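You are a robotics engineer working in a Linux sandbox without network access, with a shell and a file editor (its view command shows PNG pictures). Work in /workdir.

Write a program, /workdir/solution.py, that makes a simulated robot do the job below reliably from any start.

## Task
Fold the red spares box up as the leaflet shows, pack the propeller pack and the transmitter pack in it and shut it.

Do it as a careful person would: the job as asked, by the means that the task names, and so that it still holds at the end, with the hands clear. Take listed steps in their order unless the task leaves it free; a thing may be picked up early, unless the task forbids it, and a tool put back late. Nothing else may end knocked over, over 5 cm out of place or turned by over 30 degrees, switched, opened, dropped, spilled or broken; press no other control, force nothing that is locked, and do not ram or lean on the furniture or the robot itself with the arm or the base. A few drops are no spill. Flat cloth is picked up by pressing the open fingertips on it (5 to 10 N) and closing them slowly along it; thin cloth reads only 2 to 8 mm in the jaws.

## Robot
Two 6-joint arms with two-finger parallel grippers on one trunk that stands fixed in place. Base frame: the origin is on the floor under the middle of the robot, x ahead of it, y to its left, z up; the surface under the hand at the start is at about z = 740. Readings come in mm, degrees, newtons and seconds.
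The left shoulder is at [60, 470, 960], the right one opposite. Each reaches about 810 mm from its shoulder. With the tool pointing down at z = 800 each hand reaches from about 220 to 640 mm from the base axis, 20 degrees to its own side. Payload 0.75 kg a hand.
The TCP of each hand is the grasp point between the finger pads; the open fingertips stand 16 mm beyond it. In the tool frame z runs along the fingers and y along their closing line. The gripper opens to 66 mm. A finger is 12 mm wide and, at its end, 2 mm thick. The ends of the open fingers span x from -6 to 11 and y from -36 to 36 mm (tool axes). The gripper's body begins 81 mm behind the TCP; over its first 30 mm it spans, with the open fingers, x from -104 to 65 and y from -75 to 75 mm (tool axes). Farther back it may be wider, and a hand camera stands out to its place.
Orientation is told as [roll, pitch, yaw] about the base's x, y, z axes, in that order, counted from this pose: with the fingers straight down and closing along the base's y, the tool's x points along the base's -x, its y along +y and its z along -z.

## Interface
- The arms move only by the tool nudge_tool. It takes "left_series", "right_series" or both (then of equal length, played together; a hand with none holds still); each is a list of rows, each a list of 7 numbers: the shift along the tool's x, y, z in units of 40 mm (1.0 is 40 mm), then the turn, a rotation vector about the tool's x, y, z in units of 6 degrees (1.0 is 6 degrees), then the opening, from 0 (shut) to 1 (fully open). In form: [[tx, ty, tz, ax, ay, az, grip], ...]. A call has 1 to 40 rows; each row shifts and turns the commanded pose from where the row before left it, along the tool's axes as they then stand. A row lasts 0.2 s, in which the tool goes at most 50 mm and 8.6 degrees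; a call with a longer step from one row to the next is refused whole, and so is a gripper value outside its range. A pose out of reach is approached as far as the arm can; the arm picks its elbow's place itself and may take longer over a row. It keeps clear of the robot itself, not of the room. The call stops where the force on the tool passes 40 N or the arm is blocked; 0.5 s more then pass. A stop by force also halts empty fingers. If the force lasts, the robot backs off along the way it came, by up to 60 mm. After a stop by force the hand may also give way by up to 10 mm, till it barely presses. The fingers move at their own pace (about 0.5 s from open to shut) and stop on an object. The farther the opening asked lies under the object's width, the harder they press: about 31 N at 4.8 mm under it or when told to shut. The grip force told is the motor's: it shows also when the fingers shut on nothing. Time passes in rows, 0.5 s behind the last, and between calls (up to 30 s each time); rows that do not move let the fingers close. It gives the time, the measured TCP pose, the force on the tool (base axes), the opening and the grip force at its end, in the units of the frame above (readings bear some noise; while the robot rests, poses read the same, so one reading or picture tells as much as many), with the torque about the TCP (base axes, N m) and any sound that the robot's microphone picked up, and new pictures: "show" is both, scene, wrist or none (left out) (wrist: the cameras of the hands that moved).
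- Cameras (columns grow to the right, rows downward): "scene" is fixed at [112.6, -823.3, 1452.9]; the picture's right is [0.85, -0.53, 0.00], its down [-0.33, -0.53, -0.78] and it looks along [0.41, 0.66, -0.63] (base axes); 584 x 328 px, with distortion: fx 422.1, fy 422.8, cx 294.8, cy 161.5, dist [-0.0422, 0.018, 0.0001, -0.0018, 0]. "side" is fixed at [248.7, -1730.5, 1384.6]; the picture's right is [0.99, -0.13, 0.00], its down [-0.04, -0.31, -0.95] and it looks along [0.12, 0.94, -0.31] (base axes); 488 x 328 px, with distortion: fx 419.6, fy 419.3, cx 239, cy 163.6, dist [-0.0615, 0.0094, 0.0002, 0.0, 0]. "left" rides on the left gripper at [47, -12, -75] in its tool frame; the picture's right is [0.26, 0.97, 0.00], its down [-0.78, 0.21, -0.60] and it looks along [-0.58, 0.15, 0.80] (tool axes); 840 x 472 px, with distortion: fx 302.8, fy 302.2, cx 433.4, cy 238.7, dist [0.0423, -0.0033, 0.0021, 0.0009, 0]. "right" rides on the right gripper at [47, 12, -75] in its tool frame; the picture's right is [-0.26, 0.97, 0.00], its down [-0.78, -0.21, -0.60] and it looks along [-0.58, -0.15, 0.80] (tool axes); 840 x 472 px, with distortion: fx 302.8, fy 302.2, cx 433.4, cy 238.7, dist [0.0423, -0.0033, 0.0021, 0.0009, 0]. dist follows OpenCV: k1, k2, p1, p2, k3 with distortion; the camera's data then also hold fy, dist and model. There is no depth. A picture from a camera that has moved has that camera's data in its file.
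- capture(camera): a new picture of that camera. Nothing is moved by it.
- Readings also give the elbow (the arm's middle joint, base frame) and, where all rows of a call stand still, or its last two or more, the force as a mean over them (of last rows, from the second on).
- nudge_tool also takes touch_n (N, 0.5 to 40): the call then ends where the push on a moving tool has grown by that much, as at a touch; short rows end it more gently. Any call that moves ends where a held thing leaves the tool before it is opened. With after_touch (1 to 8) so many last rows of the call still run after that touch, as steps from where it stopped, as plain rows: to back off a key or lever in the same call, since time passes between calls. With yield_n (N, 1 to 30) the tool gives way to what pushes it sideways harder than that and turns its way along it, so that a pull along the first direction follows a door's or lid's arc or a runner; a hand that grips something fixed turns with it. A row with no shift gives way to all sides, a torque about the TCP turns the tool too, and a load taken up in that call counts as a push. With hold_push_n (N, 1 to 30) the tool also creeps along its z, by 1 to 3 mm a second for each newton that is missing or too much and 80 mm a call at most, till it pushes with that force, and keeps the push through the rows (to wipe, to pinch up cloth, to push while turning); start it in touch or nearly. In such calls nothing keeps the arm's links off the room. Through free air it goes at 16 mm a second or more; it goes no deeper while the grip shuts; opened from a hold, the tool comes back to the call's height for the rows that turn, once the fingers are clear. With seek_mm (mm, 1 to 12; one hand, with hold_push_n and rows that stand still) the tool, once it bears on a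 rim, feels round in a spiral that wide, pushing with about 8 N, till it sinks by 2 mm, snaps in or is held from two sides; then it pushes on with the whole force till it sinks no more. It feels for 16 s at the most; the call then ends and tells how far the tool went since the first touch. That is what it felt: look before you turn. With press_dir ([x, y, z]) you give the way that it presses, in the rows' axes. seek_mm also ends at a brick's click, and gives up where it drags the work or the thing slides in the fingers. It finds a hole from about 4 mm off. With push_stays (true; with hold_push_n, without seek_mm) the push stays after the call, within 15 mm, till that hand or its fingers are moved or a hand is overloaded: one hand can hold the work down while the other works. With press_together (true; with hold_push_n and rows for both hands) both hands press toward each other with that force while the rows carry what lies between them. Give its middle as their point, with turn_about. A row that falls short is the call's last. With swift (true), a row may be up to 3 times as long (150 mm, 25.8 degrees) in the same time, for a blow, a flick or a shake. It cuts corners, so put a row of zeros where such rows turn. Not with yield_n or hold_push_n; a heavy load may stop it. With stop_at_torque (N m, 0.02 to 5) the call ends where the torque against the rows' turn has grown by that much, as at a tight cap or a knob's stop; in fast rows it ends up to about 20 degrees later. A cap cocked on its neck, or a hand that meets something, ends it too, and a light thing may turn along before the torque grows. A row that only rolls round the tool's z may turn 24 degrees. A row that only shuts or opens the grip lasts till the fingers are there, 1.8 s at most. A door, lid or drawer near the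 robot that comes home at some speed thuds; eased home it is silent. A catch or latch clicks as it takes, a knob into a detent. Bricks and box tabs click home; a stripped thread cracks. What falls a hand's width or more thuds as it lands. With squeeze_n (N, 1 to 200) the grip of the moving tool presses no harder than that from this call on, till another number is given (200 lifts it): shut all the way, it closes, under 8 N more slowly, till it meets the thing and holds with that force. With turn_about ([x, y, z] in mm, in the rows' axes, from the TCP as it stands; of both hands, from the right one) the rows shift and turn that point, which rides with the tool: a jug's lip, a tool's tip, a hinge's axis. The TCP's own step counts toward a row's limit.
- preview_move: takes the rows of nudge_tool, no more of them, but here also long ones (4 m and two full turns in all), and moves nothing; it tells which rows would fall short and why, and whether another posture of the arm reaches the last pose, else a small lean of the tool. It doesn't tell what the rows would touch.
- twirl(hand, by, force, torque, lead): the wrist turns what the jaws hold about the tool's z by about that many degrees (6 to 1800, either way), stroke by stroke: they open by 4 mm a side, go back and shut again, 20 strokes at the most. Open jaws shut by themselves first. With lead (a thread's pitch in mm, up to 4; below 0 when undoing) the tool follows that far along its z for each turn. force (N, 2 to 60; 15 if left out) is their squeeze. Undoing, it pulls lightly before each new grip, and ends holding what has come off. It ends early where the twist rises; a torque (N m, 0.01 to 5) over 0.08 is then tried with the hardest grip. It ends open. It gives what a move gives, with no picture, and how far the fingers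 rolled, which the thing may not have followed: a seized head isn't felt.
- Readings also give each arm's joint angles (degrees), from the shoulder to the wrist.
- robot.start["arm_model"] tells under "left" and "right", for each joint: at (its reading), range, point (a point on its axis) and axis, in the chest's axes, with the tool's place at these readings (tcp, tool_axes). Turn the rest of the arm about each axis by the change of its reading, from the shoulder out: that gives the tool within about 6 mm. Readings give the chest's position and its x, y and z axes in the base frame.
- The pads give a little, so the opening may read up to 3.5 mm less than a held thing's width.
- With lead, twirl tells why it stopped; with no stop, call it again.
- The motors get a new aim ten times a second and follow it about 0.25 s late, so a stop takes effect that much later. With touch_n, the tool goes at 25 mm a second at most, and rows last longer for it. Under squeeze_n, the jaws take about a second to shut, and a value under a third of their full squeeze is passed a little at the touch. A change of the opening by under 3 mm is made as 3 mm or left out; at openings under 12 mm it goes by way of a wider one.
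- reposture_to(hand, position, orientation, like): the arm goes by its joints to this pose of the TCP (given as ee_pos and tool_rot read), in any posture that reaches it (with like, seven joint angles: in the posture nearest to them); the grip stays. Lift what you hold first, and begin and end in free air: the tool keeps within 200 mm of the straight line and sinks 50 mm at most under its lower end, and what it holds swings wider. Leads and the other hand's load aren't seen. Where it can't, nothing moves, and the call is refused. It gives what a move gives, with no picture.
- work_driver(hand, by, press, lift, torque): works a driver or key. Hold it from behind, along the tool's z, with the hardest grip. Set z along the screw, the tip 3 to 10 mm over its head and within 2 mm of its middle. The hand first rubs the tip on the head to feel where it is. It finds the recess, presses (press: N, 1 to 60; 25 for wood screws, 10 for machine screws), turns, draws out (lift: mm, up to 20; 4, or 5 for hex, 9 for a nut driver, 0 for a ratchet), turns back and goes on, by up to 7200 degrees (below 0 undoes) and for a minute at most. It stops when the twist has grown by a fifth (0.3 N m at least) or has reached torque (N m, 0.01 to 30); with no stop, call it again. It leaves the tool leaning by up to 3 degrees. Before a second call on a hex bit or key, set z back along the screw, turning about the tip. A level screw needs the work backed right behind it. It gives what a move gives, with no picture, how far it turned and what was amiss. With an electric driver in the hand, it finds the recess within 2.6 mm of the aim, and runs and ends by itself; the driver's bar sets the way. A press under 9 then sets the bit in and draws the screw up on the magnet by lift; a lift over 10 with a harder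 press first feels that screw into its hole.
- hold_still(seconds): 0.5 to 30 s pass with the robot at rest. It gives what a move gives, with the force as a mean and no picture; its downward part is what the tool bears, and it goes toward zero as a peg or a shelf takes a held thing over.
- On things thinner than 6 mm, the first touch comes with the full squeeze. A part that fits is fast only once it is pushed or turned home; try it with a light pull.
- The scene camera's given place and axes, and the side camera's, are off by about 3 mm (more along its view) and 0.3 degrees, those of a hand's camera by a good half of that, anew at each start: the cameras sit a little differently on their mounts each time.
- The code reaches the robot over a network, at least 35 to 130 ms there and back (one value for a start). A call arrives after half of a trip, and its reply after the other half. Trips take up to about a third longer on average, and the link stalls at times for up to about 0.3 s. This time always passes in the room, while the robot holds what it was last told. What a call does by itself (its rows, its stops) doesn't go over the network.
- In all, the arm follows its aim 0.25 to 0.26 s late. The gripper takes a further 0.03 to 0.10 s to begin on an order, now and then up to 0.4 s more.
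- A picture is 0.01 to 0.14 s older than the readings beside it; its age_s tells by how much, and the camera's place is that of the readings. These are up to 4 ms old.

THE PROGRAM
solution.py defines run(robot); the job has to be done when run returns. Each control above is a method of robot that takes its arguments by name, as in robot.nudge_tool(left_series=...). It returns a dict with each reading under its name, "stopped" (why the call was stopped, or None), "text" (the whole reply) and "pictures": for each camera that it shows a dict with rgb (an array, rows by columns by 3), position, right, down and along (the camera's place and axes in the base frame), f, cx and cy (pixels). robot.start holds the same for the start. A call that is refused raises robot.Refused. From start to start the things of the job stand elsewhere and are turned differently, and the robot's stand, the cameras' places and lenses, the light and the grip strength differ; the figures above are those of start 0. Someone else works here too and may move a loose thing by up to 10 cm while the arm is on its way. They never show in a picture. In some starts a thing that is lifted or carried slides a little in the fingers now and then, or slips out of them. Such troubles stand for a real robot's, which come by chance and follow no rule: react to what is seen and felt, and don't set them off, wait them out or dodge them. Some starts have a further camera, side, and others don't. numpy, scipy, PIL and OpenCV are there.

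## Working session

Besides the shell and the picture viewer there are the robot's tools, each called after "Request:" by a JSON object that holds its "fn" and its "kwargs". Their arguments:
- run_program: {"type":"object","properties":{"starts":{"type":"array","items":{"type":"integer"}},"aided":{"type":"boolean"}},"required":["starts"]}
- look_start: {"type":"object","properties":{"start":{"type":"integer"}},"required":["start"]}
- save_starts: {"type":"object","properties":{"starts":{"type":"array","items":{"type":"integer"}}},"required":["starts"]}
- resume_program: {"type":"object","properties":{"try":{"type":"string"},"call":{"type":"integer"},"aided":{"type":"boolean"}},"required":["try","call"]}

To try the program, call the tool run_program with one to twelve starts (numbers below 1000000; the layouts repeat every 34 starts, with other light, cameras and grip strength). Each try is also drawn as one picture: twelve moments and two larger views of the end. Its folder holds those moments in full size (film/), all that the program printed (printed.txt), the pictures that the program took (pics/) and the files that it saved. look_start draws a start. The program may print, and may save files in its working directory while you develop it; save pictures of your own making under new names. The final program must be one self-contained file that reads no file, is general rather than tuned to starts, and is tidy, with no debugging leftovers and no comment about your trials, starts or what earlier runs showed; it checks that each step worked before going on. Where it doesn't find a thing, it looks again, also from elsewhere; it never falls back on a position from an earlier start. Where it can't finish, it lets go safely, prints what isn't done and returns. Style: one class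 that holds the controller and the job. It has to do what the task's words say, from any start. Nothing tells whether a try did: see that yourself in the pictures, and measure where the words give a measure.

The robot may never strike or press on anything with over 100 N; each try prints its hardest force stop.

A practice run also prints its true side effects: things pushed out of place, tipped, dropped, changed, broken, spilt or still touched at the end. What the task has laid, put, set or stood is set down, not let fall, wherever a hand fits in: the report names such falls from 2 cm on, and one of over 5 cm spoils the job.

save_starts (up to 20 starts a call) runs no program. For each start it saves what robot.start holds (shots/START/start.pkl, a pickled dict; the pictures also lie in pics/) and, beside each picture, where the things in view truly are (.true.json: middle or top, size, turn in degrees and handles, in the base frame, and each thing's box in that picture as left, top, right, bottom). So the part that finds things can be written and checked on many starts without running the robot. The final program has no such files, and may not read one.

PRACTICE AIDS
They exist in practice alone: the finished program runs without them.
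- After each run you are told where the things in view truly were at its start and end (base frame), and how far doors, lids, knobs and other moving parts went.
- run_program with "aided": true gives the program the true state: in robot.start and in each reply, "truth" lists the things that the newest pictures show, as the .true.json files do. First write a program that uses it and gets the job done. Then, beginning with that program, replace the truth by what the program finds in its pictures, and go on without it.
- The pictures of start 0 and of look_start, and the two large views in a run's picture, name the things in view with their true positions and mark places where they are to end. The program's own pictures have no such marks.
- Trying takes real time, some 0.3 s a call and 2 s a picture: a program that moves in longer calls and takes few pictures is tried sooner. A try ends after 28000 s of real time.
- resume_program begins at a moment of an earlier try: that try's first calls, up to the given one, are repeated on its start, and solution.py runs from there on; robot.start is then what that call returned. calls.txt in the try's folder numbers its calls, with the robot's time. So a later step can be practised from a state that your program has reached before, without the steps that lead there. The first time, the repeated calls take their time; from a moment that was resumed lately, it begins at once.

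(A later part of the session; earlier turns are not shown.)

Request:
{"fn": "run_program", "kwargs": {"starts": [1020,1021,1022,1023,1024,1025,1026,1027,1028,1029,1030,1031]}}

```text
start 1020: the program ran to its end; ended at 2155 s after 931 calls; force stops 0; side effects: none; picture: runs/080_start1020/film.png
truly, at the start (base frame, mm): red spares box middle [416.0, -175.0, 741.0], turned -149.0 degrees; propeller pack middle [345.0, 149.0, 749.0], turned 150.0 degrees; red spares box inside top [417.0, -177.0, 743.0], turned -149.0 degrees; transmitter pack middle [458.0, 193.0, 749.0], turned 88.0 degrees; red spares box front wall middle [361.0, -83.0, 741.0], turned to -0.0 degrees (shut 90.0, open 0.0); red spares box right front ear middle [265.0, -141.0, 741.0], turned to -0.0 degrees (shut 90.0, open 0.0); red spares box wall top middle [346.0, -58.0, 741.0], turned to -0.0 degrees (shut 90.0, open 0.0); red spares box right side middle [320.0, -233.0, 741.0], turned to 0.0 degrees (shut 90.0, open 0.0); red spares box inner wall middle [331.0, -34.0, 741.0], turned to -0.0 degrees (shut 90.0, open 0.0); red spares box left front ear middle [457.0, -25.0, 741.0], turned to -0.0 degrees (shut 90.0, open 0.0); red spares box left side middle [512.0, -117.0, 741.0], turned to 0.0 degrees (shut 90.0, open 0.0); red spares box back wall middle [472.0, -267.0, 741.0], turned to -0.0 degrees (shut 90.0, open 0.0); red spares box right back ear middle [375.0, -324.0, 741.0], turned to 0.0 degrees (shut 90.0, open 0.0); red spares box left back ear middle [567.0, -209.0, 741.0], turned to 0.0 degrees (shut 90.0, open 0.0); red spares box lid middle [524.0, -354.0, 741.0], turned to 0.0 degrees (shut 90.0, open 0.0); red spares box right lid wing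 middle [439.0, -410.0, 741.0], turned to 0.0 degrees (shut 90.0, open 0.0)
truly, at the end (base frame, mm): red spares box middle [379.0, 88.0, 741.0], turned -178.0 degrees; propeller pack middle [378.0, 113.0, 752.0], turned -178.0 degrees; red spares box inside top [379.0, 86.0, 743.0], turned -178.0 degrees; transmitter pack middle [379.0, 49.0, 752.0], turned -179.0 degrees; red spares box wall top middle [376.0, 166.0, 793.0], turned to 89.3 degrees (shut 90.0, open 0.0); red spares box front wall middle [376.0, 169.0, 767.0], turned to 89.4 degrees (shut 90.0, open 0.0); red spares box right front ear middle [319.0, 164.0, 767.0], turned to 89.6 degrees (shut 90.0, open 0.0); red spares box inner wall middle [376.0, 162.0, 767.0], turned to 89.9 degrees (shut 90.0, open 0.0); red spares box lid flap middle [377.0, 158.0, 769.0], turned to 86.4 degrees (shut 90.0, open 0.0); red spares box left front ear middle [433.0, 168.0, 767.0], turned to 89.6 degrees (shut 90.0, open 0.0); red spares box lid middle [379.0, 80.0, 791.0], turned to 93.3 degrees (shut 90.0, open 0.0); red spares box right lid wing middle [297.0, 81.0, 772.0], turned to 91.1 degrees (shut 90.0, open 0.0); red spares box right side middle [292.0, 85.0, 767.0], turned to 89.9 degrees (shut 90.0, open 0.0); red spares box left lid wing middle [459.0, 86.0, 772.0], turned to 95.8 degrees (shut 90.0, open 0.0); red spares box left side middle [465.0, 90.0, 767.0], turned to 90.3 degrees (shut 90.0, open 0.0); red spares box right back ear middle [323.0, 7.0, 767.0], turned to 89.5 degrees (shut 90.0, open 0.0)
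truly, parts that move: red spares box front wall turns from 90 (shut) to 0 (open) degrees: -0 at the start, -0.8 to 90.6 on the way, 89.4 at the end; red spares box right front ear turns from 90 (shut) to 0 (open) degrees: -0 at the start, -36.2 to 152 on the way, 89.6 at the end; red spares box wall top turns from 90 (shut) to 0 (open) degrees: -0 at the start, -0.2 to 97.1 on the way, 89.3 at the end; red spares box right side turns from 90 (shut) to 0 (open) degrees: 0 at the start, 0 to 148.6 on the way, 89.9 at the end; red spares box inner wall turns from 90 (shut) to 0 (open) degrees: -0 at the start, -0.3 to 108.4 on the way, 89.9 at the end; red spares box left front ear turns from 90 (shut) to 0 (open) degrees: -0 at the start, -49.6 to 153.1 on the way, 89.6 at the end; red spares box left side turns from 90 (shut) to 0 (open) degrees: 0 at the start, 0 to 152.1 on the way, 90.3 at the end; red spares box back wall turns from 90 (shut) to 0 (open) degrees: -0 at the start, -1.2 to 90.5 on the way, 87.6 at the end
Done: find the blank.
Done: lay the packs aside.
Done: bring the blank within reach.
Done: fold the far side.
Done: fold the near side.
Done: fold the back ears.
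Done: fold the front ears.
Done: fold and lock the front wall.
Done: fold the far wing.
Done: fold the near wing.
Done: fold the flap.
Done: check the back ears.
Done: fold the back wall.
Done: pack the propeller pack.
Done: pack the transmitter pack.
Done: shut the lid.
The box is folded, packed and shut.

start 1021: the program ran to its end; ended at 2027 s after 935 calls; force stops 0; side effects: none; picture: runs/080_start1021/film.png
truly, at the start (base frame, mm): red spares box middle [435.0, -259.0, 741.0], turned 149.0 degrees; propeller pack middle [382.0, -32.0, 749.0], turned 23.0 degrees; red spares box inside top [434.0, -260.0, 743.0], turned 149.0 degrees; transmitter pack middle [521.0, 53.0, 749.0], turned 95.0 degrees; red spares box back wall middle [380.0, -351.0, 741.0], turned to -0.0 degrees (shut 90.0, open 0.0); red spares box right back ear middle [284.0, -292.0, 741.0], turned to 0.0 degrees (shut 90.0, open 0.0); red spares box right front ear middle [395.0, -109.0, 741.0], turned to -0.0 degrees (shut 90.0, open 0.0); red spares box lid middle [327.0, -438.0, 741.0], turned to 0.0 degrees (shut 90.0, open 0.0); red spares box right lid wing middle [238.0, -388.0, 741.0], turned to 0.0 degrees (shut 90.0, open 0.0); red spares box right side middle [339.0, -201.0, 741.0], turned to 0.0 degrees (shut 90.0, open 0.0); red spares box left back ear middle [476.0, -408.0, 741.0], turned to 0.0 degrees (shut 90.0, open 0.0); red spares box left lid wing middle [413.0, -493.0, 741.0], turned to 0.0 degrees (shut 90.0, open 0.0); red spares box left side middle [531.0, -317.0, 741.0], turned to -0.0 degrees (shut 90.0, open 0.0); red spares box inner wall middle [520.0, -118.0, 741.0], turned to -0.0 degrees (shut 90.0, open 0.0); red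 spares box wall top middle [505.0, -142.0, 741.0], turned to -0.0 degrees (shut 90.0, open 0.0); red spares box lid flap middle [277.0, -521.0, 741.0], turned to 0.0 degrees (shut 90.0, open 0.0)
truly, at the end (base frame, mm): red spares box middle [390.0, 86.0, 741.0], turned -179.0 degrees; propeller pack middle [390.0, 112.0, 752.0], turned 1.0 degrees; red spares box inside top [390.0, 84.0, 743.0], turned -179.0 degrees; transmitter pack middle [391.0, 49.0, 752.0], turned -180.0 degrees; red spares box wall top middle [389.0, 164.0, 793.0], turned to 81.6 degrees (shut 90.0, open 0.0); red spares box front wall middle [389.0, 168.0, 767.0], turned to 89.5 degrees (shut 90.0, open 0.0); red spares box right front ear middle [331.0, 164.0, 767.0], turned to 89.6 degrees (shut 90.0, open 0.0); red spares box inner wall middle [389.0, 160.0, 768.0], turned to 97.5 degrees (shut 90.0, open 0.0); red spares box lid flap middle [389.0, 156.0, 768.0], turned to 86.0 degrees (shut 90.0, open 0.0); red spares box left front ear middle [446.0, 165.0, 767.0], turned to 89.6 degrees (shut 90.0, open 0.0); red spares box lid middle [390.0, 79.0, 791.0], turned to 93.8 degrees (shut 90.0, open 0.0); red spares box right lid wing middle [307.0, 81.0, 771.0], turned to 89.7 degrees (shut 90.0, open 0.0); red spares box right side middle [303.0, 85.0, 767.0], turned to 89.7 degrees (shut 90.0, open 0.0); red spares box left lid wing middle [469.0, 82.0, 771.0], turned to 97.1 degrees (shut 90.0, open 0.0); red spares box left side middle [476.0, 87.0, 767.0], turned to 89.8 degrees (shut 90.0, open 0.0); red spares box right back ear middle [332.0, 7.0, 767.0], turned to 89.5 degrees (shut 90.0, open 0.0)
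truly, parts that move: red spares box back wall turns from 90 (shut) to 0 (open) degrees: -0 at the start, -1.1 to 90.5 on the way, 87.6 at the end; red spares box right back ear turns from 90 (shut) to 0 (open) degrees: 0 at the start, -50.4 to 155.7 on the way, 89.5 at the end; red spares box right front ear turns from 90 (shut) to 0 (open) degrees: -0 at the start, -50.5 to 152.1 on the way, 89.6 at the end; red spares box lid turns from 90 (shut) to 0 (open) degrees: 0 at the start, -1.2 to 93.8 on the way, 93.8 at the end; red spares box right lid wing turns from 90 (shut) to 0 (open) degrees: 0 at the start, 0 to 165.8 on the way, 89.7 at the end; red spares box right side turns from 90 (shut) to 0 (open) degrees: 0 at the start, 0 to 152.3 on the way, 89.7 at the end; red spares box left back ear turns from 90 (shut) to 0 (open) degrees: 0 at the start, -35.4 to 156.3 on the way, 89.5 at the end; red spares box left lid wing turns from 90 (shut) to 0 (open) degrees: 0 at the start, 0 to 165.5 on the way, 97.1 at the end
Done: find the blank.
Done: lay the packs aside.
Done: bring the blank within reach.
Done: fold the far side.
Done: fold the near side.
Done: fold the back ears.
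Done: fold the front ears.
Done: fold and lock the front wall.
Done: fold the far wing.
Done: fold the near wing.
Done: fold the flap.
Done: check the back ears.
Done: fold the back wall.
Done: pack the propeller pack.
Done: pack the transmitter pack.
Done: shut the lid.
The box is folded, packed and shut.

start 1022: the program ran to its end; ended at 2063 s after 894 calls; force stops 0; side effects: none; picture: runs/080_start1022/film.png
truly, at the start (base frame, mm): red spares box middle [337.0, -56.0, 741.0], turned 145.0 degrees; propeller pack middle [344.0, 374.0, 749.0], turned -38.0 degrees; red spares box inside top [336.0, -58.0, 743.0], turned 145.0 degrees; transmitter pack middle [581.0, 108.0, 749.0], turned -172.0 degrees; red spares box back wall middle [276.0, -145.0, 741.0], turned to -0.0 degrees (shut 90.0, open 0.0); red spares box left side middle [430.0, -120.0, 741.0], turned to -0.0 degrees (shut 90.0, open 0.0); red spares box left back ear middle [369.0, -208.0, 741.0], turned to 0.0 degrees (shut 90.0, open 0.0); red spares box front wall middle [398.0, 32.0, 741.0], turned to -0.0 degrees (shut 90.0, open 0.0); red spares box right side middle [245.0, 7.0, 741.0], turned to 0.0 degrees (shut 90.0, open 0.0); red spares box left front ear middle [490.0, -31.0, 741.0], turned to -0.0 degrees (shut 90.0, open 0.0); red spares box right back ear middle [184.0, -81.0, 741.0], turned to 0.0 degrees (shut 90.0, open 0.0); red spares box wall top middle [415.0, 56.0, 741.0], turned to -0.0 degrees (shut 90.0, open 0.0); red spares box right front ear middle [306.0, 96.0, 741.0], turned to -0.0 degrees (shut 90.0, open 0.0); red spares box lid middle [218.0, -229.0, 741.0], turned to -0.0 degrees (shut 90.0, open 0.0); red spares box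 inner wall middle [431.0, 79.0, 741.0], turned to -0.0 degrees (shut 90.0, open 0.0); red spares box left lid wing middle [300.0, -289.0, 741.0], turned to 0.0 degrees (shut 90.0, open 0.0)
truly, at the end (base frame, mm): red spares box middle [371.0, 94.0, 741.0], turned -178.0 degrees; propeller pack middle [374.0, 120.0, 752.0], turned 2.0 degrees; red spares box inside top [371.0, 92.0, 743.0], turned -178.0 degrees; transmitter pack middle [373.0, 56.0, 752.0], turned -178.0 degrees; red spares box wall top middle [369.0, 172.0, 792.0], turned to 91.8 degrees (shut 90.0, open 0.0); red spares box front wall middle [369.0, 176.0, 767.0], turned to 89.4 degrees (shut 90.0, open 0.0); red spares box right front ear middle [311.0, 170.0, 767.0], turned to 89.6 degrees (shut 90.0, open 0.0); red spares box inner wall middle [369.0, 168.0, 767.0], turned to 87.4 degrees (shut 90.0, open 0.0); red spares box lid flap middle [369.0, 164.0, 766.0], turned to 85.5 degrees (shut 90.0, open 0.0); red spares box left front ear middle [426.0, 174.0, 767.0], turned to 89.6 degrees (shut 90.0, open 0.0); red spares box lid middle [372.0, 87.0, 790.0], turned to 94.2 degrees (shut 90.0, open 0.0); red spares box right lid wing middle [290.0, 87.0, 770.0], turned to 90.2 degrees (shut 90.0, open 0.0); red spares box right side middle [285.0, 91.0, 767.0], turned to 89.6 degrees (shut 90.0, open 0.0); red spares box left lid wing middle [450.0, 92.0, 770.0], turned to 99.1 degrees (shut 90.0, open 0.0); red spares box left side middle [458.0, 97.0, 767.0], turned to 89.8 degrees (shut 90.0, open 0.0); red spares box back wall middle [374.0, 11.0, 767.0], turned to 87.7 degrees (shut 90.0, open 0.0)
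truly, parts that move: red spares box back wall turns from 90 (shut) to 0 (open) degrees: -0 at the start, -1.2 to 90.5 on the way, 87.7 at the end; red spares box left side turns from 90 (shut) to 0 (open) degrees: -0 at the start, -0 to 150.9 on the way, 89.8 at the end; red spares box left back ear turns from 90 (shut) to 0 (open) degrees: 0 at the start, -45 to 155.6 on the way, 89.5 at the end; red spares box front wall turns from 90 (shut) to 0 (open) degrees: -0 at the start, -0.7 to 90.8 on the way, 89.4 at the end; red spares box right side turns from 90 (shut) to 0 (open) degrees: 0 at the start, 0 to 147.9 on the way, 89.6 at the end; red spares box left front ear turns from 90 (shut) to 0 (open) degrees: -0 at the start, -45.1 to 150.2 on the way, 89.6 at the end; red spares box right back ear turns from 90 (shut) to 0 (open) degrees: 0 at the start, -32.7 to 155.4 on the way, 89.5 at the end; red spares box wall top turns from 90 (shut) to 0 (open) degrees: -0 at the start, -0.1 to 97 on the way, 91.8 at the end
Done: find the blank.
Done: lay the packs aside.
Done: bring the blank within reach.
Done: fold the far side.
Done: fold the near side.
Done: fold the back ears.
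Done: fold the front ears.
Done: fold and lock the front wall.
Done: fold the far wing.
Done: fold the near wing.
Done: fold the flap.
Done: check the back ears.
Done: fold the back wall.
Done: pack the propeller pack.
Done: pack the transmitter pack.
Done: shut the lid.
The box is folded, packed and shut.

start 1023: the program ran to its end; ended at 2013 s after 907 calls; force stops 0; side effects: none; picture: runs/080_start1023/film.png
truly, at the start (base frame, mm): red spares box middle [403.0, -62.0, 741.0], turned 159.0 degrees; propeller pack middle [376.0, 247.0, 749.0], turned -141.0 degrees; red spares box inside top [402.0, -64.0, 743.0], turned 159.0 degrees; transmitter pack middle [662.0, 207.0, 749.0], turned -172.0 degrees; red spares box right side middle [298.0, -21.0, 741.0], turned to 0.0 degrees (shut 90.0, open 0.0); red spares box back wall middle [364.0, -162.0, 741.0], turned to -0.0 degrees (shut 90.0, open 0.0); red spares box right back ear middle [259.0, -121.0, 741.0], turned to 0.0 degrees (shut 90.0, open 0.0); red spares box right front ear middle [337.0, 79.0, 741.0], turned to -0.0 degrees (shut 90.0, open 0.0); red spares box front wall middle [442.0, 38.0, 741.0], turned to -0.0 degrees (shut 90.0, open 0.0); red spares box inner wall middle [463.0, 91.0, 741.0], turned to -0.0 degrees (shut 90.0, open 0.0); red spares box wall top middle [452.0, 65.0, 741.0], turned to -0.0 degrees (shut 90.0, open 0.0); red spares box left side middle [507.0, -103.0, 741.0], turned to 0.0 degrees (shut 90.0, open 0.0); red spares box left back ear middle [468.0, -202.0, 741.0], turned to 0.0 degrees (shut 90.0, open 0.0); red spares box lid middle [327.0, -257.0, 741.0], turned to 0.0 degrees (shut 90.0, open 0.0); red spares box right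 lid wing middle [231.0, -223.0, 741.0], turned to 0.0 degrees (shut 90.0, open 0.0); red spares box left front ear middle [546.0, -3.0, 741.0], turned to -0.0 degrees (shut 90.0, open 0.0)
truly, at the end (base frame, mm): red spares box middle [379.0, 83.0, 741.0], turned -180.0 degrees; propeller pack middle [381.0, 106.0, 752.0], turned -180.0 degrees; red spares box inside top [379.0, 81.0, 743.0], turned -180.0 degrees; transmitter pack middle [381.0, 45.0, 752.0], turned -179.0 degrees; red spares box wall top middle [379.0, 161.0, 793.0], turned to 89.7 degrees (shut 90.0, open 0.0); red spares box right front ear middle [322.0, 161.0, 767.0], turned to 89.6 degrees (shut 90.0, open 0.0); red spares box front wall middle [379.0, 165.0, 767.0], turned to 89.4 degrees (shut 90.0, open 0.0); red spares box inner wall middle [379.0, 157.0, 767.0], turned to 89.5 degrees (shut 90.0, open 0.0); red spares box lid flap middle [379.0, 153.0, 767.0], turned to 85.6 degrees (shut 90.0, open 0.0); red spares box left front ear middle [436.0, 162.0, 767.0], turned to 89.6 degrees (shut 90.0, open 0.0); red spares box lid middle [379.0, 76.0, 790.0], turned to 94.1 degrees (shut 90.0, open 0.0); red spares box right lid wing middle [298.0, 78.0, 770.0], turned to 90.4 degrees (shut 90.0, open 0.0); red spares box right side middle [293.0, 82.0, 767.0], turned to 89.7 degrees (shut 90.0, open 0.0); red spares box left lid wing middle [459.0, 79.0, 770.0], turned to 96.7 degrees (shut 90.0, open 0.0); red spares box left side middle [466.0, 83.0, 767.0], turned to 90.0 degrees (shut 90.0, open 0.0); red spares box right back ear middle [322.0, 4.0, 767.0], turned to 89.5 degrees (shut 90.0, open 0.0)
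truly, parts that move: red spares box right side turns from 90 (shut) to 0 (open) degrees: 0 at the start, 0 to 151.5 on the way, 89.7 at the end; red spares box back wall turns from 90 (shut) to 0 (open) degrees: -0 at the start, -1.5 to 90.5 on the way, 87.7 at the end; red spares box right back ear turns from 90 (shut) to 0 (open) degrees: 0 at the start, -47.3 to 155.8 on the way, 89.5 at the end; red spares box right front ear turns from 90 (shut) to 0 (open) degrees: -0 at the start, -47.4 to 151.7 on the way, 89.6 at the end; red spares box front wall turns from 90 (shut) to 0 (open) degrees: -0 at the start, -0.8 to 90.9 on the way, 89.4 at the end; red spares box inner wall turns from 90 (shut) to 0 (open) degrees: -0 at the start, -0.2 to 109.6 on the way, 89.5 at the end; red spares box wall top turns from 90 (shut) to 0 (open) degrees: -0 at the start, -0.1 to 97.4 on the way, 89.7 at the end; red spares box left side turns from 90 (shut) to 0 (open) degrees: 0 at the start, 0 to 153.4 on the way, 90 at the end
Done: find the blank.
Done: lay the packs aside.
Done: bring the blank within reach.
Done: fold the far side.
Done: fold the near side.
Done: fold the back ears.
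Done: fold the front ears.
Done: fold and lock the front wall.
Done: fold the far wing.
Done: fold the near wing.
Done: fold the flap.
Done: check the back ears.
Done: fold the back wall.
Done: pack the propeller pack.
Done: pack the transmitter pack.
Done: shut the lid.
The box is folded, packed and shut.

start 1024: the program ran to its end; ended at 2095 s after 951 calls; force stops 0; side effects: none; picture: runs/080_start1024/film.png
truly, at the start (base frame, mm): red spares box middle [373.0, -287.0, 741.0], turned 172.0 degrees; propeller pack middle [405.0, 110.0, 749.0], turned 171.0 degrees; red spares box inside top [373.0, -289.0, 743.0], turned 172.0 degrees; transmitter pack middle [403.0, -30.0, 749.0], turned -34.0 degrees; red spares box inner wall middle [396.0, -124.0, 741.0], turned to -0.0 degrees (shut 90.0, open 0.0); red spares box wall top middle [392.0, -152.0, 741.0], turned to -0.0 degrees (shut 90.0, open 0.0); red spares box right front ear middle [277.0, -165.0, 741.0], turned to -0.0 degrees (shut 90.0, open 0.0); red spares box front wall middle [388.0, -181.0, 741.0], turned to -0.0 degrees (shut 90.0, open 0.0); red spares box back wall middle [358.0, -394.0, 741.0], turned to -0.0 degrees (shut 90.0, open 0.0); red spares box right side middle [262.0, -272.0, 741.0], turned to 0.0 degrees (shut 90.0, open 0.0); red spares box right back ear middle [248.0, -378.0, 741.0], turned to 0.0 degrees (shut 90.0, open 0.0); red spares box left front ear middle [499.0, -196.0, 741.0], turned to -0.0 degrees (shut 90.0, open 0.0); red spares box left side middle [484.0, -303.0, 741.0], turned to 0.0 degrees (shut 90.0, open 0.0); red spares box left back ear middle [469.0, -408.0, 741.0], turned to 0.0 degrees (shut 90.0, open 0.0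); red spares box lid middle [344.0, -495.0, 741.0], turned to 0.0 degrees (shut 90.0, open 0.0); red spares box right lid wing middle [243.0, -484.0, 741.0], turned to 0.0 degrees (shut 90.0, open 0.0)
truly, at the end (base frame, mm): red spares box middle [381.0, 81.0, 741.0], turned -179.0 degrees; propeller pack middle [383.0, 105.0, 752.0], turned -179.0 degrees; red spares box inside top [382.0, 79.0, 743.0], turned -179.0 degrees; transmitter pack middle [386.0, 43.0, 752.0], turned 1.0 degrees; red spares box wall top middle [380.0, 159.0, 793.0], turned to 82.5 degrees (shut 90.0, open 0.0); red spares box front wall middle [379.0, 163.0, 767.0], turned to 89.5 degrees (shut 90.0, open 0.0); red spares box right front ear middle [322.0, 158.0, 767.0], turned to 89.6 degrees (shut 90.0, open 0.0); red spares box inner wall middle [380.0, 156.0, 768.0], turned to 96.7 degrees (shut 90.0, open 0.0); red spares box lid flap middle [380.0, 151.0, 769.0], turned to 86.5 degrees (shut 90.0, open 0.0); red spares box left front ear middle [437.0, 161.0, 767.0], turned to 89.6 degrees (shut 90.0, open 0.0); red spares box lid middle [382.0, 74.0, 791.0], turned to 93.3 degrees (shut 90.0, open 0.0); red spares box right lid wing middle [300.0, 75.0, 772.0], turned to 90.7 degrees (shut 90.0, open 0.0); red spares box right side middle [295.0, 79.0, 767.0], turned to 89.9 degrees (shut 90.0, open 0.0); red spares box left lid wing middle [462.0, 79.0, 772.0], turned to 95.9 degrees (shut 90.0, open 0.0); red spares box left side middle [468.0, 83.0, 767.0], turned to 89.8 degrees (shut 90.0, open 0.0); red spares box right back ear middle [325.0, 1.0, 767.0], turned to 89.5 degrees (shut 90.0, open 0.0)
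truly, parts that move: red spares box inner wall turns from 90 (shut) to 0 (open) degrees: -0 at the start, -0.2 to 109.6 on the way, 96.7 at the end; red spares box wall top turns from 90 (shut) to 0 (open) degrees: -0 at the start, -0.2 to 97.3 on the way, 82.5 at the end; red spares box right front ear turns from 90 (shut) to 0 (open) degrees: -0 at the start, -54 to 151.9 on the way, 89.6 at the end; red spares box front wall turns from 90 (shut) to 0 (open) degrees: -0 at the start, -0.5 to 90.6 on the way, 89.5 at the end; red spares box back wall turns from 90 (shut) to 0 (open) degrees: -0 at the start, -1.1 to 90.5 on the way, 87.6 at the end; red spares box right side turns from 90 (shut) to 0 (open) degrees: 0 at the start, 0 to 153.4 on the way, 89.9 at the end; red spares box right back ear turns from 90 (shut) to 0 (open) degrees: 0 at the start, -54 to 155.2 on the way, 89.5 at the end; red spares box left front ear turns from 90 (shut) to 0 (open) degrees: -0 at the start, -46.5 to 151.4 on the way, 89.6 at the end
Done: find the blank.
Done: lay the packs aside.
Done: bring the blank within reach.
Done: fold the far side.
Done: fold the near side.
Done: fold the back ears.
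Done: fold the front ears.
Done: fold and lock the front wall.
Done: fold the far wing.
Done: fold the near wing.
Done: fold the flap.
Done: check the back ears.
Done: fold the back wall.
Done: pack the propeller pack.
Done: pack the transmitter pack.
Done: shut the lid.
The box is folded, packed and shut.

start 1025: the program ran to its end; ended at 2015 s after 917 calls; force stops 0; side effects: none; picture: runs/080_start1025/film.png
truly, at the start (base frame, mm): red spares box middle [394.0, -178.0, 741.0], turned -154.0 degrees; propeller pack middle [315.0, 162.0, 749.0], turned 5.0 degrees; red spares box inside top [395.0, -179.0, 743.0], turned -154.0 degrees; transmitter pack middle [456.0, 80.0, 749.0], turned 68.0 degrees; red spares box right side middle [293.0, -226.0, 741.0], turned to 0.0 degrees (shut 90.0, open 0.0); red spares box front wall middle [348.0, -81.0, 741.0], turned to -0.0 degrees (shut 90.0, open 0.0); red spares box back wall middle [441.0, -274.0, 741.0], turned to -0.0 degrees (shut 90.0, open 0.0); red spares box left side middle [495.0, -129.0, 741.0], turned to 0.0 degrees (shut 90.0, open 0.0); red spares box wall top middle [335.0, -55.0, 741.0], turned to -0.0 degrees (shut 90.0, open 0.0); red spares box right front ear middle [247.0, -129.0, 741.0], turned to -0.0 degrees (shut 90.0, open 0.0); red spares box right back ear middle [339.0, -322.0, 741.0], turned to 0.0 degrees (shut 90.0, open 0.0); red spares box inner wall middle [323.0, -29.0, 741.0], turned to -0.0 degrees (shut 90.0, open 0.0); red spares box left front ear middle [448.0, -32.0, 741.0], turned to -0.0 degrees (shut 90.0, open 0.0); red spares box left back ear middle [541.0, -225.0, 741.0], turned to 0.0 degrees (shut 90.0, open 0.0); red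 spares box lid middle [485.0, -366.0, 741.0], turned to 0.0 degrees (shut 90.0, open 0.0); red spares box right lid wing middle [394.0, -413.0, 741.0], turned to 0.0 degrees (shut 90.0, open 0.0)
truly, at the end (base frame, mm): red spares box middle [381.0, 79.0, 741.0], turned -179.0 degrees; propeller pack middle [380.0, 104.0, 752.0], turned 1.0 degrees; red spares box inside top [381.0, 77.0, 743.0], turned -179.0 degrees; transmitter pack middle [384.0, 44.0, 752.0], turned -179.0 degrees; red spares box wall top middle [380.0, 158.0, 793.0], turned to 84.3 degrees (shut 90.0, open 0.0); red spares box right front ear middle [322.0, 156.0, 767.0], turned to 89.6 degrees (shut 90.0, open 0.0); red spares box front wall middle [380.0, 161.0, 767.0], turned to 89.5 degrees (shut 90.0, open 0.0); red spares box inner wall middle [380.0, 154.0, 768.0], turned to 94.9 degrees (shut 90.0, open 0.0); red spares box lid flap middle [380.0, 149.0, 769.0], turned to 86.4 degrees (shut 90.0, open 0.0); red spares box left front ear middle [437.0, 159.0, 767.0], turned to 89.6 degrees (shut 90.0, open 0.0); red spares box lid middle [382.0, 72.0, 791.0], turned to 93.4 degrees (shut 90.0, open 0.0); red spares box right lid wing middle [300.0, 73.0, 771.0], turned to 90.2 degrees (shut 90.0, open 0.0); red spares box right side middle [295.0, 77.0, 767.0], turned to 89.7 degrees (shut 90.0, open 0.0); red spares box left lid wing middle [461.0, 77.0, 772.0], turned to 97.7 degrees (shut 90.0, open 0.0); red spares box left side middle [468.0, 81.0, 767.0], turned to 89.7 degrees (shut 90.0, open 0.0); red spares box back wall middle [383.0, -4.0, 767.0], turned to 87.6 degrees (shut 90.0, open 0.0)
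truly, parts that move: red spares box right side turns from 90 (shut) to 0 (open) degrees: 0 at the start, 0 to 150.8 on the way, 89.7 at the end; red spares box front wall turns from 90 (shut) to 0 (open) degrees: -0 at the start, -0.6 to 90.8 on the way, 89.5 at the end; red spares box back wall turns from 90 (shut) to 0 (open) degrees: -0 at the start, -1.2 to 90.5 on the way, 87.6 at the end; red spares box left side turns from 90 (shut) to 0 (open) degrees: 0 at the start, 0 to 150.3 on the way, 89.7 at the end; red spares box wall top turns from 90 (shut) to 0 (open) degrees: -0 at the start, -0.2 to 97.4 on the way, 84.3 at the end; red spares box right front ear turns from 90 (shut) to 0 (open) degrees: -0 at the start, -44.8 to 151.5 on the way, 89.6 at the end; red spares box right back ear turns from 90 (shut) to 0 (open) degrees: 0 at the start, -44.8 to 156.1 on the way, 89.5 at the end; red spares box inner wall turns from 90 (shut) to 0 (open) degrees: -0 at the start, -0.2 to 108.6 on the way, 94.9 at the end
Done: find the blank.
Done: lay the packs aside.
Done: bring the blank within reach.
Done: fold the far side.
Done: fold the near side.
Done: fold the back ears.
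Done: fold the front ears.
Setback in "fold and lock the front wall": stopped in row 5 (left hand): the held thing left the tool; the commanded pose is now the measured one
Done: fold and lock the front wall.
Done: fold the far wing.
Done: fold the near wing.
Done: fold the flap.
Done: check the back ears.
Done: fold the back wall.
Done: pack the propeller pack.
Done: pack the transmitter pack.
Done: shut the lid.
The box is folded, packed and shut.

start 1026: the program ran to its end; ended at 2059 s after 931 calls; force stops 0; side effects: none; picture: runs/080_start1026/film.png
truly, at the start (base frame, mm): red spares box middle [334.0, -41.0, 741.0], turned 156.0 degrees; propeller pack middle [364.0, 238.0, 749.0], turned 10.0 degrees; red spares box inside top [333.0, -43.0, 743.0], turned 156.0 degrees; transmitter pack middle [541.0, 210.0, 749.0], turned -61.0 degrees; red spares box inner wall middle [400.0, 109.0, 741.0], turned to -0.0 degrees (shut 90.0, open 0.0); red spares box right front ear middle [275.0, 102.0, 741.0], turned to -0.0 degrees (shut 90.0, open 0.0); red spares box wall top middle [389.0, 83.0, 741.0], turned to -0.0 degrees (shut 90.0, open 0.0); red spares box right side middle [231.0, 4.0, 741.0], turned to 0.0 degrees (shut 90.0, open 0.0); red spares box front wall middle [377.0, 57.0, 741.0], turned to -0.0 degrees (shut 90.0, open 0.0); red spares box back wall middle [291.0, -140.0, 741.0], turned to -0.0 degrees (shut 90.0, open 0.0); red spares box right back ear middle [188.0, -94.0, 741.0], turned to 0.0 degrees (shut 90.0, open 0.0); red spares box left side middle [436.0, -87.0, 741.0], turned to 0.0 degrees (shut 90.0, open 0.0); red spares box left back ear middle [393.0, -184.0, 741.0], turned to 0.0 degrees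 (shut 90.0, open 0.0); red spares box lid middle [249.0, -233.0, 741.0], turned to 0.0 degrees (shut 90.0, open 0.0); red spares box right lid wing middle [155.0, -195.0, 741.0], turned to 0.0 degrees (shut 90.0, open 0.0); red spares box left front ear middle [480.0, 12.0, 741.0], turned to -0.0 degrees (shut 90.0, open 0.0)
truly, at the end (base frame, mm): red spares box middle [382.0, 81.0, 741.0], turned -179.0 degrees; propeller pack middle [383.0, 105.0, 752.0], turned 0.0 degrees; red spares box inside top [382.0, 79.0, 743.0], turned -179.0 degrees; transmitter pack middle [382.0, 43.0, 752.0], turned 0.0 degrees; red spares box wall top middle [381.0, 160.0, 793.0], turned to 82.6 degrees (shut 90.0, open 0.0); red spares box front wall middle [381.0, 163.0, 767.0], turned to 89.5 degrees (shut 90.0, open 0.0); red spares box right front ear middle [324.0, 159.0, 767.0], turned to 89.6 degrees (shut 90.0, open 0.0); red spares box inner wall middle [381.0, 156.0, 768.0], turned to 96.5 degrees (shut 90.0, open 0.0); red spares box lid flap middle [381.0, 151.0, 769.0], turned to 86.6 degrees (shut 90.0, open 0.0); red spares box left front ear middle [438.0, 160.0, 767.0], turned to 89.6 degrees (shut 90.0, open 0.0); red spares box lid middle [382.0, 74.0, 791.0], turned to 93.2 degrees (shut 90.0, open 0.0); red spares box right lid wing middle [300.0, 76.0, 772.0], turned to 90.3 degrees (shut 90.0, open 0.0); red spares box right side middle [296.0, 80.0, 767.0], turned to 89.8 degrees (shut 90.0, open 0.0); red spares box left lid wing middle [462.0, 78.0, 772.0], turned to 96.9 degrees (shut 90.0, open 0.0); red spares box left side middle [469.0, 82.0, 767.0], turned to 89.9 degrees (shut 90.0, open 0.0); red spares box right back ear middle [325.0, 2.0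, 767.0], turned to 89.5 degrees (shut 90.0, open 0.0)
truly, parts that move: red spares box inner wall turns from 90 (shut) to 0 (open) degrees: -0 at the start, -0.2 to 108.8 on the way, 96.5 at the end; red spares box right front ear turns from 90 (shut) to 0 (open) degrees: -0 at the start, -43.7 to 152 on the way, 89.6 at the end; red spares box wall top turns from 90 (shut) to 0 (open) degrees: -0 at the start, -0.1 to 97.9 on the way, 82.6 at the end; red spares box right side turns from 90 (shut) to 0 (open) degrees: 0 at the start, 0 to 150.5 on the way, 89.8 at the end; red spares box front wall turns from 90 (shut) to 0 (open) degrees: -0 at the start, -0.2 to 90.7 on the way, 89.5 at the end; red spares box back wall turns from 90 (shut) to 0 (open) degrees: -0 at the start, -0.9 to 90.5 on the way, 87.6 at the end; red spares box right back ear turns from 90 (shut) to 0 (open) degrees: 0 at the start, -43.6 to 155.8 on the way, 89.5 at the end; red spares box left side turns from 90 (shut) to 0 (open) degrees: 0 at the start, -0.1 to 157.8 on the way, 89.9 at the end
Done: find the blank.
Done: lay the packs aside.
Done: bring the blank within reach.
Done: fold the far side.
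Done: fold the near side.
Done: fold the back ears.
Done: fold the front ears.
Done: fold and lock the front wall.
Done: fold the far wing.
Done: fold the near wing.
Done: fold the flap.
Done: check the back ears.
Done: fold the back wall.
Done: pack the propeller pack.
Done: pack the transmitter pack.
Done: shut the lid.
The box is folded, packed and shut.

start 1027: the program ran to its end; ended at 2168 s after 936 calls; force stops 0; side effects: none; picture: runs/080_start1027/film.png
truly, at the start (base frame, mm): red spares box middle [299.0, -236.0, 741.0], turned 158.0 degrees; propeller pack middle [549.0, -39.0, 749.0], turned 113.0 degrees; red spares box inside top [298.0, -237.0, 743.0], turned 158.0 degrees; transmitter pack middle [370.0, 136.0, 749.0], turned 38.0 degrees; leaflet middle [630.0, -414.0, 873.0], turned -91.0 degrees; red spares box inner wall middle [360.0, -83.0, 741.0], turned to -0.0 degrees (shut 90.0, open 0.0); red spares box left back ear middle [363.0, -377.0, 741.0], turned to 0.0 degrees (shut 90.0, open 0.0); red spares box left side middle [403.0, -278.0, 741.0], turned to -0.0 degrees (shut 90.0, open 0.0); red spares box wall top middle [349.0, -109.0, 741.0], turned to -0.0 degrees (shut 90.0, open 0.0); red spares box front wall middle [339.0, -136.0, 741.0], turned to -0.0 degrees (shut 90.0, open 0.0); red spares box right front ear middle [235.0, -94.0, 741.0], turned to -0.0 degrees (shut 90.0, open 0.0); red spares box left lid wing middle [314.0, -471.0, 741.0], turned to 0.0 degrees (shut 90.0, open 0.0); red spares box back wall middle [259.0, -335.0, 741.0], turned to -0.0 degrees (shut 90.0, open 0.0); red spares box left front ear middle [443.0, -178.0, 741.0], turned to -0.0 degrees (shut 90.0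, open 0.0); red spares box lid middle [221.0, -430.0, 741.0], turned to -0.0 degrees (shut 90.0, open 0.0); red spares box right side middle [194.0, -194.0, 741.0], turned to -0.0 degrees (shut 90.0, open 0.0)
truly, at the end (base frame, mm): red spares box middle [383.0, 76.0, 741.0], turned -180.0 degrees; propeller pack middle [383.0, 102.0, 752.0], turned -180.0 degrees; red spares box inside top [383.0, 75.0, 743.0], turned -180.0 degrees; transmitter pack middle [385.0, 41.0, 752.0], turned 1.0 degrees; red spares box wall top middle [382.0, 155.0, 793.0], turned to 81.8 degrees (shut 90.0, open 0.0); red spares box right front ear middle [325.0, 154.0, 767.0], turned to 89.6 degrees (shut 90.0, open 0.0); red spares box front wall middle [382.0, 158.0, 767.0], turned to 89.5 degrees (shut 90.0, open 0.0); red spares box inner wall middle [383.0, 151.0, 768.0], turned to 97.3 degrees (shut 90.0, open 0.0); red spares box lid flap middle [383.0, 146.0, 768.0], turned to 86.2 degrees (shut 90.0, open 0.0); red spares box left front ear middle [440.0, 155.0, 767.0], turned to 89.6 degrees (shut 90.0, open 0.0); red spares box lid middle [383.0, 69.0, 791.0], turned to 93.5 degrees (shut 90.0, open 0.0); red spares box right lid wing middle [301.0, 72.0, 771.0], turned to 90.0 degrees (shut 90.0, open 0.0); red spares box right side middle [296.0, 76.0, 767.0], turned to 89.7 degrees (shut 90.0, open 0.0); red spares box left lid wing middle [463.0, 72.0, 771.0], turned to 94.4 degrees (shut 90.0, open 0.0); red spares box left side middle [470.0, 77.0, 767.0], turned to 89.6 degrees (shut 90.0, open 0.0); red spares box back wall middle [383.0, -6.0, 767.0], turned to 87.6 degrees (shut 90.0, open 0.0)
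truly, parts that move: red spares box inner wall turns from 90 (shut) to 0 (open) degrees: -0 at the start, -0.1 to 108.8 on the way, 97.3 at the end; red spares box left back ear turns from 90 (shut) to 0 (open) degrees: 0 at the start, -30.4 to 158.2 on the way, 89.4 at the end; red spares box left side turns from 90 (shut) to 0 (open) degrees: -0 at the start, -0 to 147.4 on the way, 89.6 at the end; red spares box wall top turns from 90 (shut) to 0 (open) degrees: -0 at the start, -0.1 to 97 on the way, 81.8 at the end; red spares box front wall turns from 90 (shut) to 0 (open) degrees: -0 at the start, -0.2 to 90.6 on the way, 89.5 at the end; red spares box right front ear turns from 90 (shut) to 0 (open) degrees: -0 at the start, -43.1 to 151.2 on the way, 89.6 at the end; red spares box left lid wing turns from 90 (shut) to 0 (open) degrees: 0 at the start, 0 to 161.1 on the way, 94.4 at the end; red spares box back wall turns from 90 (shut) to 0 (open) degrees: -0 at the start, -1.1 to 90.5 on the way, 87.6 at the end
Done: find the blank.
Done: lay the packs aside.
Done: bring the blank within reach.
Done: fold the far side.
Done: fold the near side.
Done: fold the back ears.
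Done: fold the front ears.
Done: fold and lock the front wall.
Done: fold the far wing.
Done: fold the near wing.
Done: fold the flap.
Done: check the back ears.
Done: fold the back wall.
Done: pack the propeller pack.
Done: pack the transmitter pack.
Done: shut the lid.
The box is folded, packed and shut.

start 1028: the program ran to its end; ended at 2121 s after 950 calls; force stops 0; side effects: none; picture: runs/080_start1028/film.png
truly, at the start (base frame, mm): red spares box middle [327.0, -109.0, 741.0], turned 155.0 degrees; propeller pack middle [317.0, 253.0, 749.0], turned 31.0 degrees; red spares box inside top [327.0, -110.0, 743.0], turned 155.0 degrees; transmitter pack middle [466.0, 102.0, 749.0], turned 18.0 degrees; red spares box left side middle [429.0, -157.0, 741.0], turned to 0.0 degrees (shut 90.0, open 0.0); red spares box back wall middle [281.0, -206.0, 741.0], turned to -0.0 degrees (shut 90.0, open 0.0); red spares box front wall middle [374.0, -12.0, 741.0], turned to -0.0 degrees (shut 90.0, open 0.0); red spares box right side middle [226.0, -61.0, 741.0], turned to 0.0 degrees (shut 90.0, open 0.0); red spares box wall top middle [386.0, 14.0, 741.0], turned to -0.0 degrees (shut 90.0, open 0.0); red spares box left back ear middle [383.0, -253.0, 741.0], turned to 0.0 degrees (shut 90.0, open 0.0); red spares box left front ear middle [475.0, -60.0, 741.0], turned to -0.0 degrees (shut 90.0, open 0.0); red spares box right back ear middle [180.0, -157.0, 741.0], turned to 0.0 degrees (shut 90.0, open 0.0); red spares box right front ear middle [272.0, 36.0, 741.0], turned to -0.0 degrees (shut 90.0, open 0.0); red spares box inner wall middle [398.0, 40.0, 741.0], turned to -0.0 degrees (shut 90.0, open 0.0); red spares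 box lid middle [237.0, -298.0, 741.0], turned to 0.0 degrees (shut 90.0, open 0.0); red spares box left lid wing middle [328.0, -344.0, 741.0], turned to 0.0 degrees (shut 90.0, open 0.0)
truly, at the end (base frame, mm): red spares box middle [380.0, 88.0, 741.0], turned -179.0 degrees; propeller pack middle [382.0, 113.0, 752.0], turned 1.0 degrees; red spares box inside top [380.0, 86.0, 743.0], turned -179.0 degrees; transmitter pack middle [382.0, 51.0, 752.0], turned 1.0 degrees; red spares box wall top middle [378.0, 166.0, 793.0], turned to 81.8 degrees (shut 90.0, open 0.0); red spares box front wall middle [378.0, 169.0, 767.0], turned to 89.5 degrees (shut 90.0, open 0.0); red spares box right front ear middle [321.0, 165.0, 767.0], turned to 89.6 degrees (shut 90.0, open 0.0); red spares box inner wall middle [378.0, 162.0, 768.0], turned to 97.3 degrees (shut 90.0, open 0.0); red spares box lid flap middle [378.0, 158.0, 768.0], turned to 86.2 degrees (shut 90.0, open 0.0); red spares box left front ear middle [435.0, 167.0, 767.0], turned to 89.6 degrees (shut 90.0, open 0.0); red spares box lid middle [380.0, 81.0, 791.0], turned to 93.6 degrees (shut 90.0, open 0.0); red spares box right lid wing middle [298.0, 81.0, 771.0], turned to 89.2 degrees (shut 90.0, open 0.0); red spares box right side middle [293.0, 85.0, 767.0], turned to 89.7 degrees (shut 90.0, open 0.0); red spares box left lid wing middle [460.0, 85.0, 771.0], turned to 95.3 degrees (shut 90.0, open 0.0); red spares box left side middle [467.0, 90.0, 767.0], turned to 89.8 degrees (shut 90.0, open 0.0); red spares box right back ear middle [324.0, 8.0, 767.0], turned to 89.5 degrees (shut 90.0, open 0.0)
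truly, parts that move: red spares box left side turns from 90 (shut) to 0 (open) degrees: 0 at the start, 0 to 152.3 on the way, 89.8 at the end; red spares box back wall turns from 90 (shut) to 0 (open) degrees: -0 at the start, -1 to 90.5 on the way, 87.6 at the end; red spares box front wall turns from 90 (shut) to 0 (open) degrees: -0 at the start, -0.4 to 90.8 on the way, 89.5 at the end; red spares box right side turns from 90 (shut) to 0 (open) degrees: 0 at the start, -0.2 to 150.5 on the way, 89.7 at the end; red spares box wall top turns from 90 (shut) to 0 (open) degrees: -0 at the start, -0.1 to 97.4 on the way, 81.8 at the end; red spares box left back ear turns from 90 (shut) to 0 (open) degrees: 0 at the start, -49.8 to 157.3 on the way, 89.5 at the end; red spares box left front ear turns from 90 (shut) to 0 (open) degrees: -0 at the start, -49.8 to 150.7 on the way, 89.6 at the end; red spares box right back ear turns from 90 (shut) to 0 (open) degrees: 0 at the start, -43.5 to 155.6 on the way, 89.5 at the end
Done: find the blank.
Done: lay the packs aside.
Done: bring the blank within reach.
Done: fold the far side.
Done: fold the near side.
Done: fold the back ears.
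Done: fold the front ears.
Done: fold and lock the front wall.
Done: fold the far wing.
Done: fold the near wing.
Done: fold the flap.
Done: check the back ears.
Done: fold the back wall.
Done: pack the propeller pack.
Done: pack the transmitter pack.
Done: shut the lid.
The box is folded, packed and shut.

start 1029: the program ran to its end; ended at 2071 s after 916 calls; force stops 0; side effects: none; picture: runs/080_start1029/film.png
truly, at the start (base frame, mm): red spares box middle [406.0, -132.0, 741.0], turned -155.0 degrees; propeller pack middle [360.0, 151.0, 749.0], turned 33.0 degrees; red spares box inside top [406.0, -133.0, 743.0], turned -155.0 degrees; transmitter pack middle [543.0, 118.0, 749.0], turned 115.0 degrees; red spares box right side middle [304.0, -180.0, 741.0], turned to 0.0 degrees (shut 90.0, open 0.0); red spares box back wall middle [451.0, -229.0, 741.0], turned to -0.0 degrees (shut 90.0, open 0.0); red spares box right back ear middle [350.0, -276.0, 741.0], turned to 0.0 degrees (shut 90.0, open 0.0); red spares box front wall middle [360.0, -35.0, 741.0], turned to -0.0 degrees (shut 90.0, open 0.0); red spares box right front ear middle [258.0, -82.0, 741.0], turned to -0.0 degrees (shut 90.0, open 0.0); red spares box left side middle [507.0, -84.0, 741.0], turned to 0.0 degrees (shut 90.0, open 0.0); red spares box wall top middle [347.0, -9.0, 741.0], turned to -0.0 degrees (shut 90.0, open 0.0); red spares box left back ear middle [552.0, -180.0, 741.0], turned to 0.0 degrees (shut 90.0, open 0.0); red spares box lid middle [495.0, -321.0, 741.0], turned to 0.0 degrees (shut 90.0, open 0.0); red spares box right lid wing middle [404.0, -367.0, 741.0], turned to 0.0 degrees (shut 90.0, open 0.0); red spares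 box inner wall middle [335.0, 17.0, 741.0], turned to -0.0 degrees (shut 90.0, open 0.0); red spares box left front ear middle [461.0, 13.0, 741.0], turned to -0.0 degrees (shut 90.0, open 0.0)
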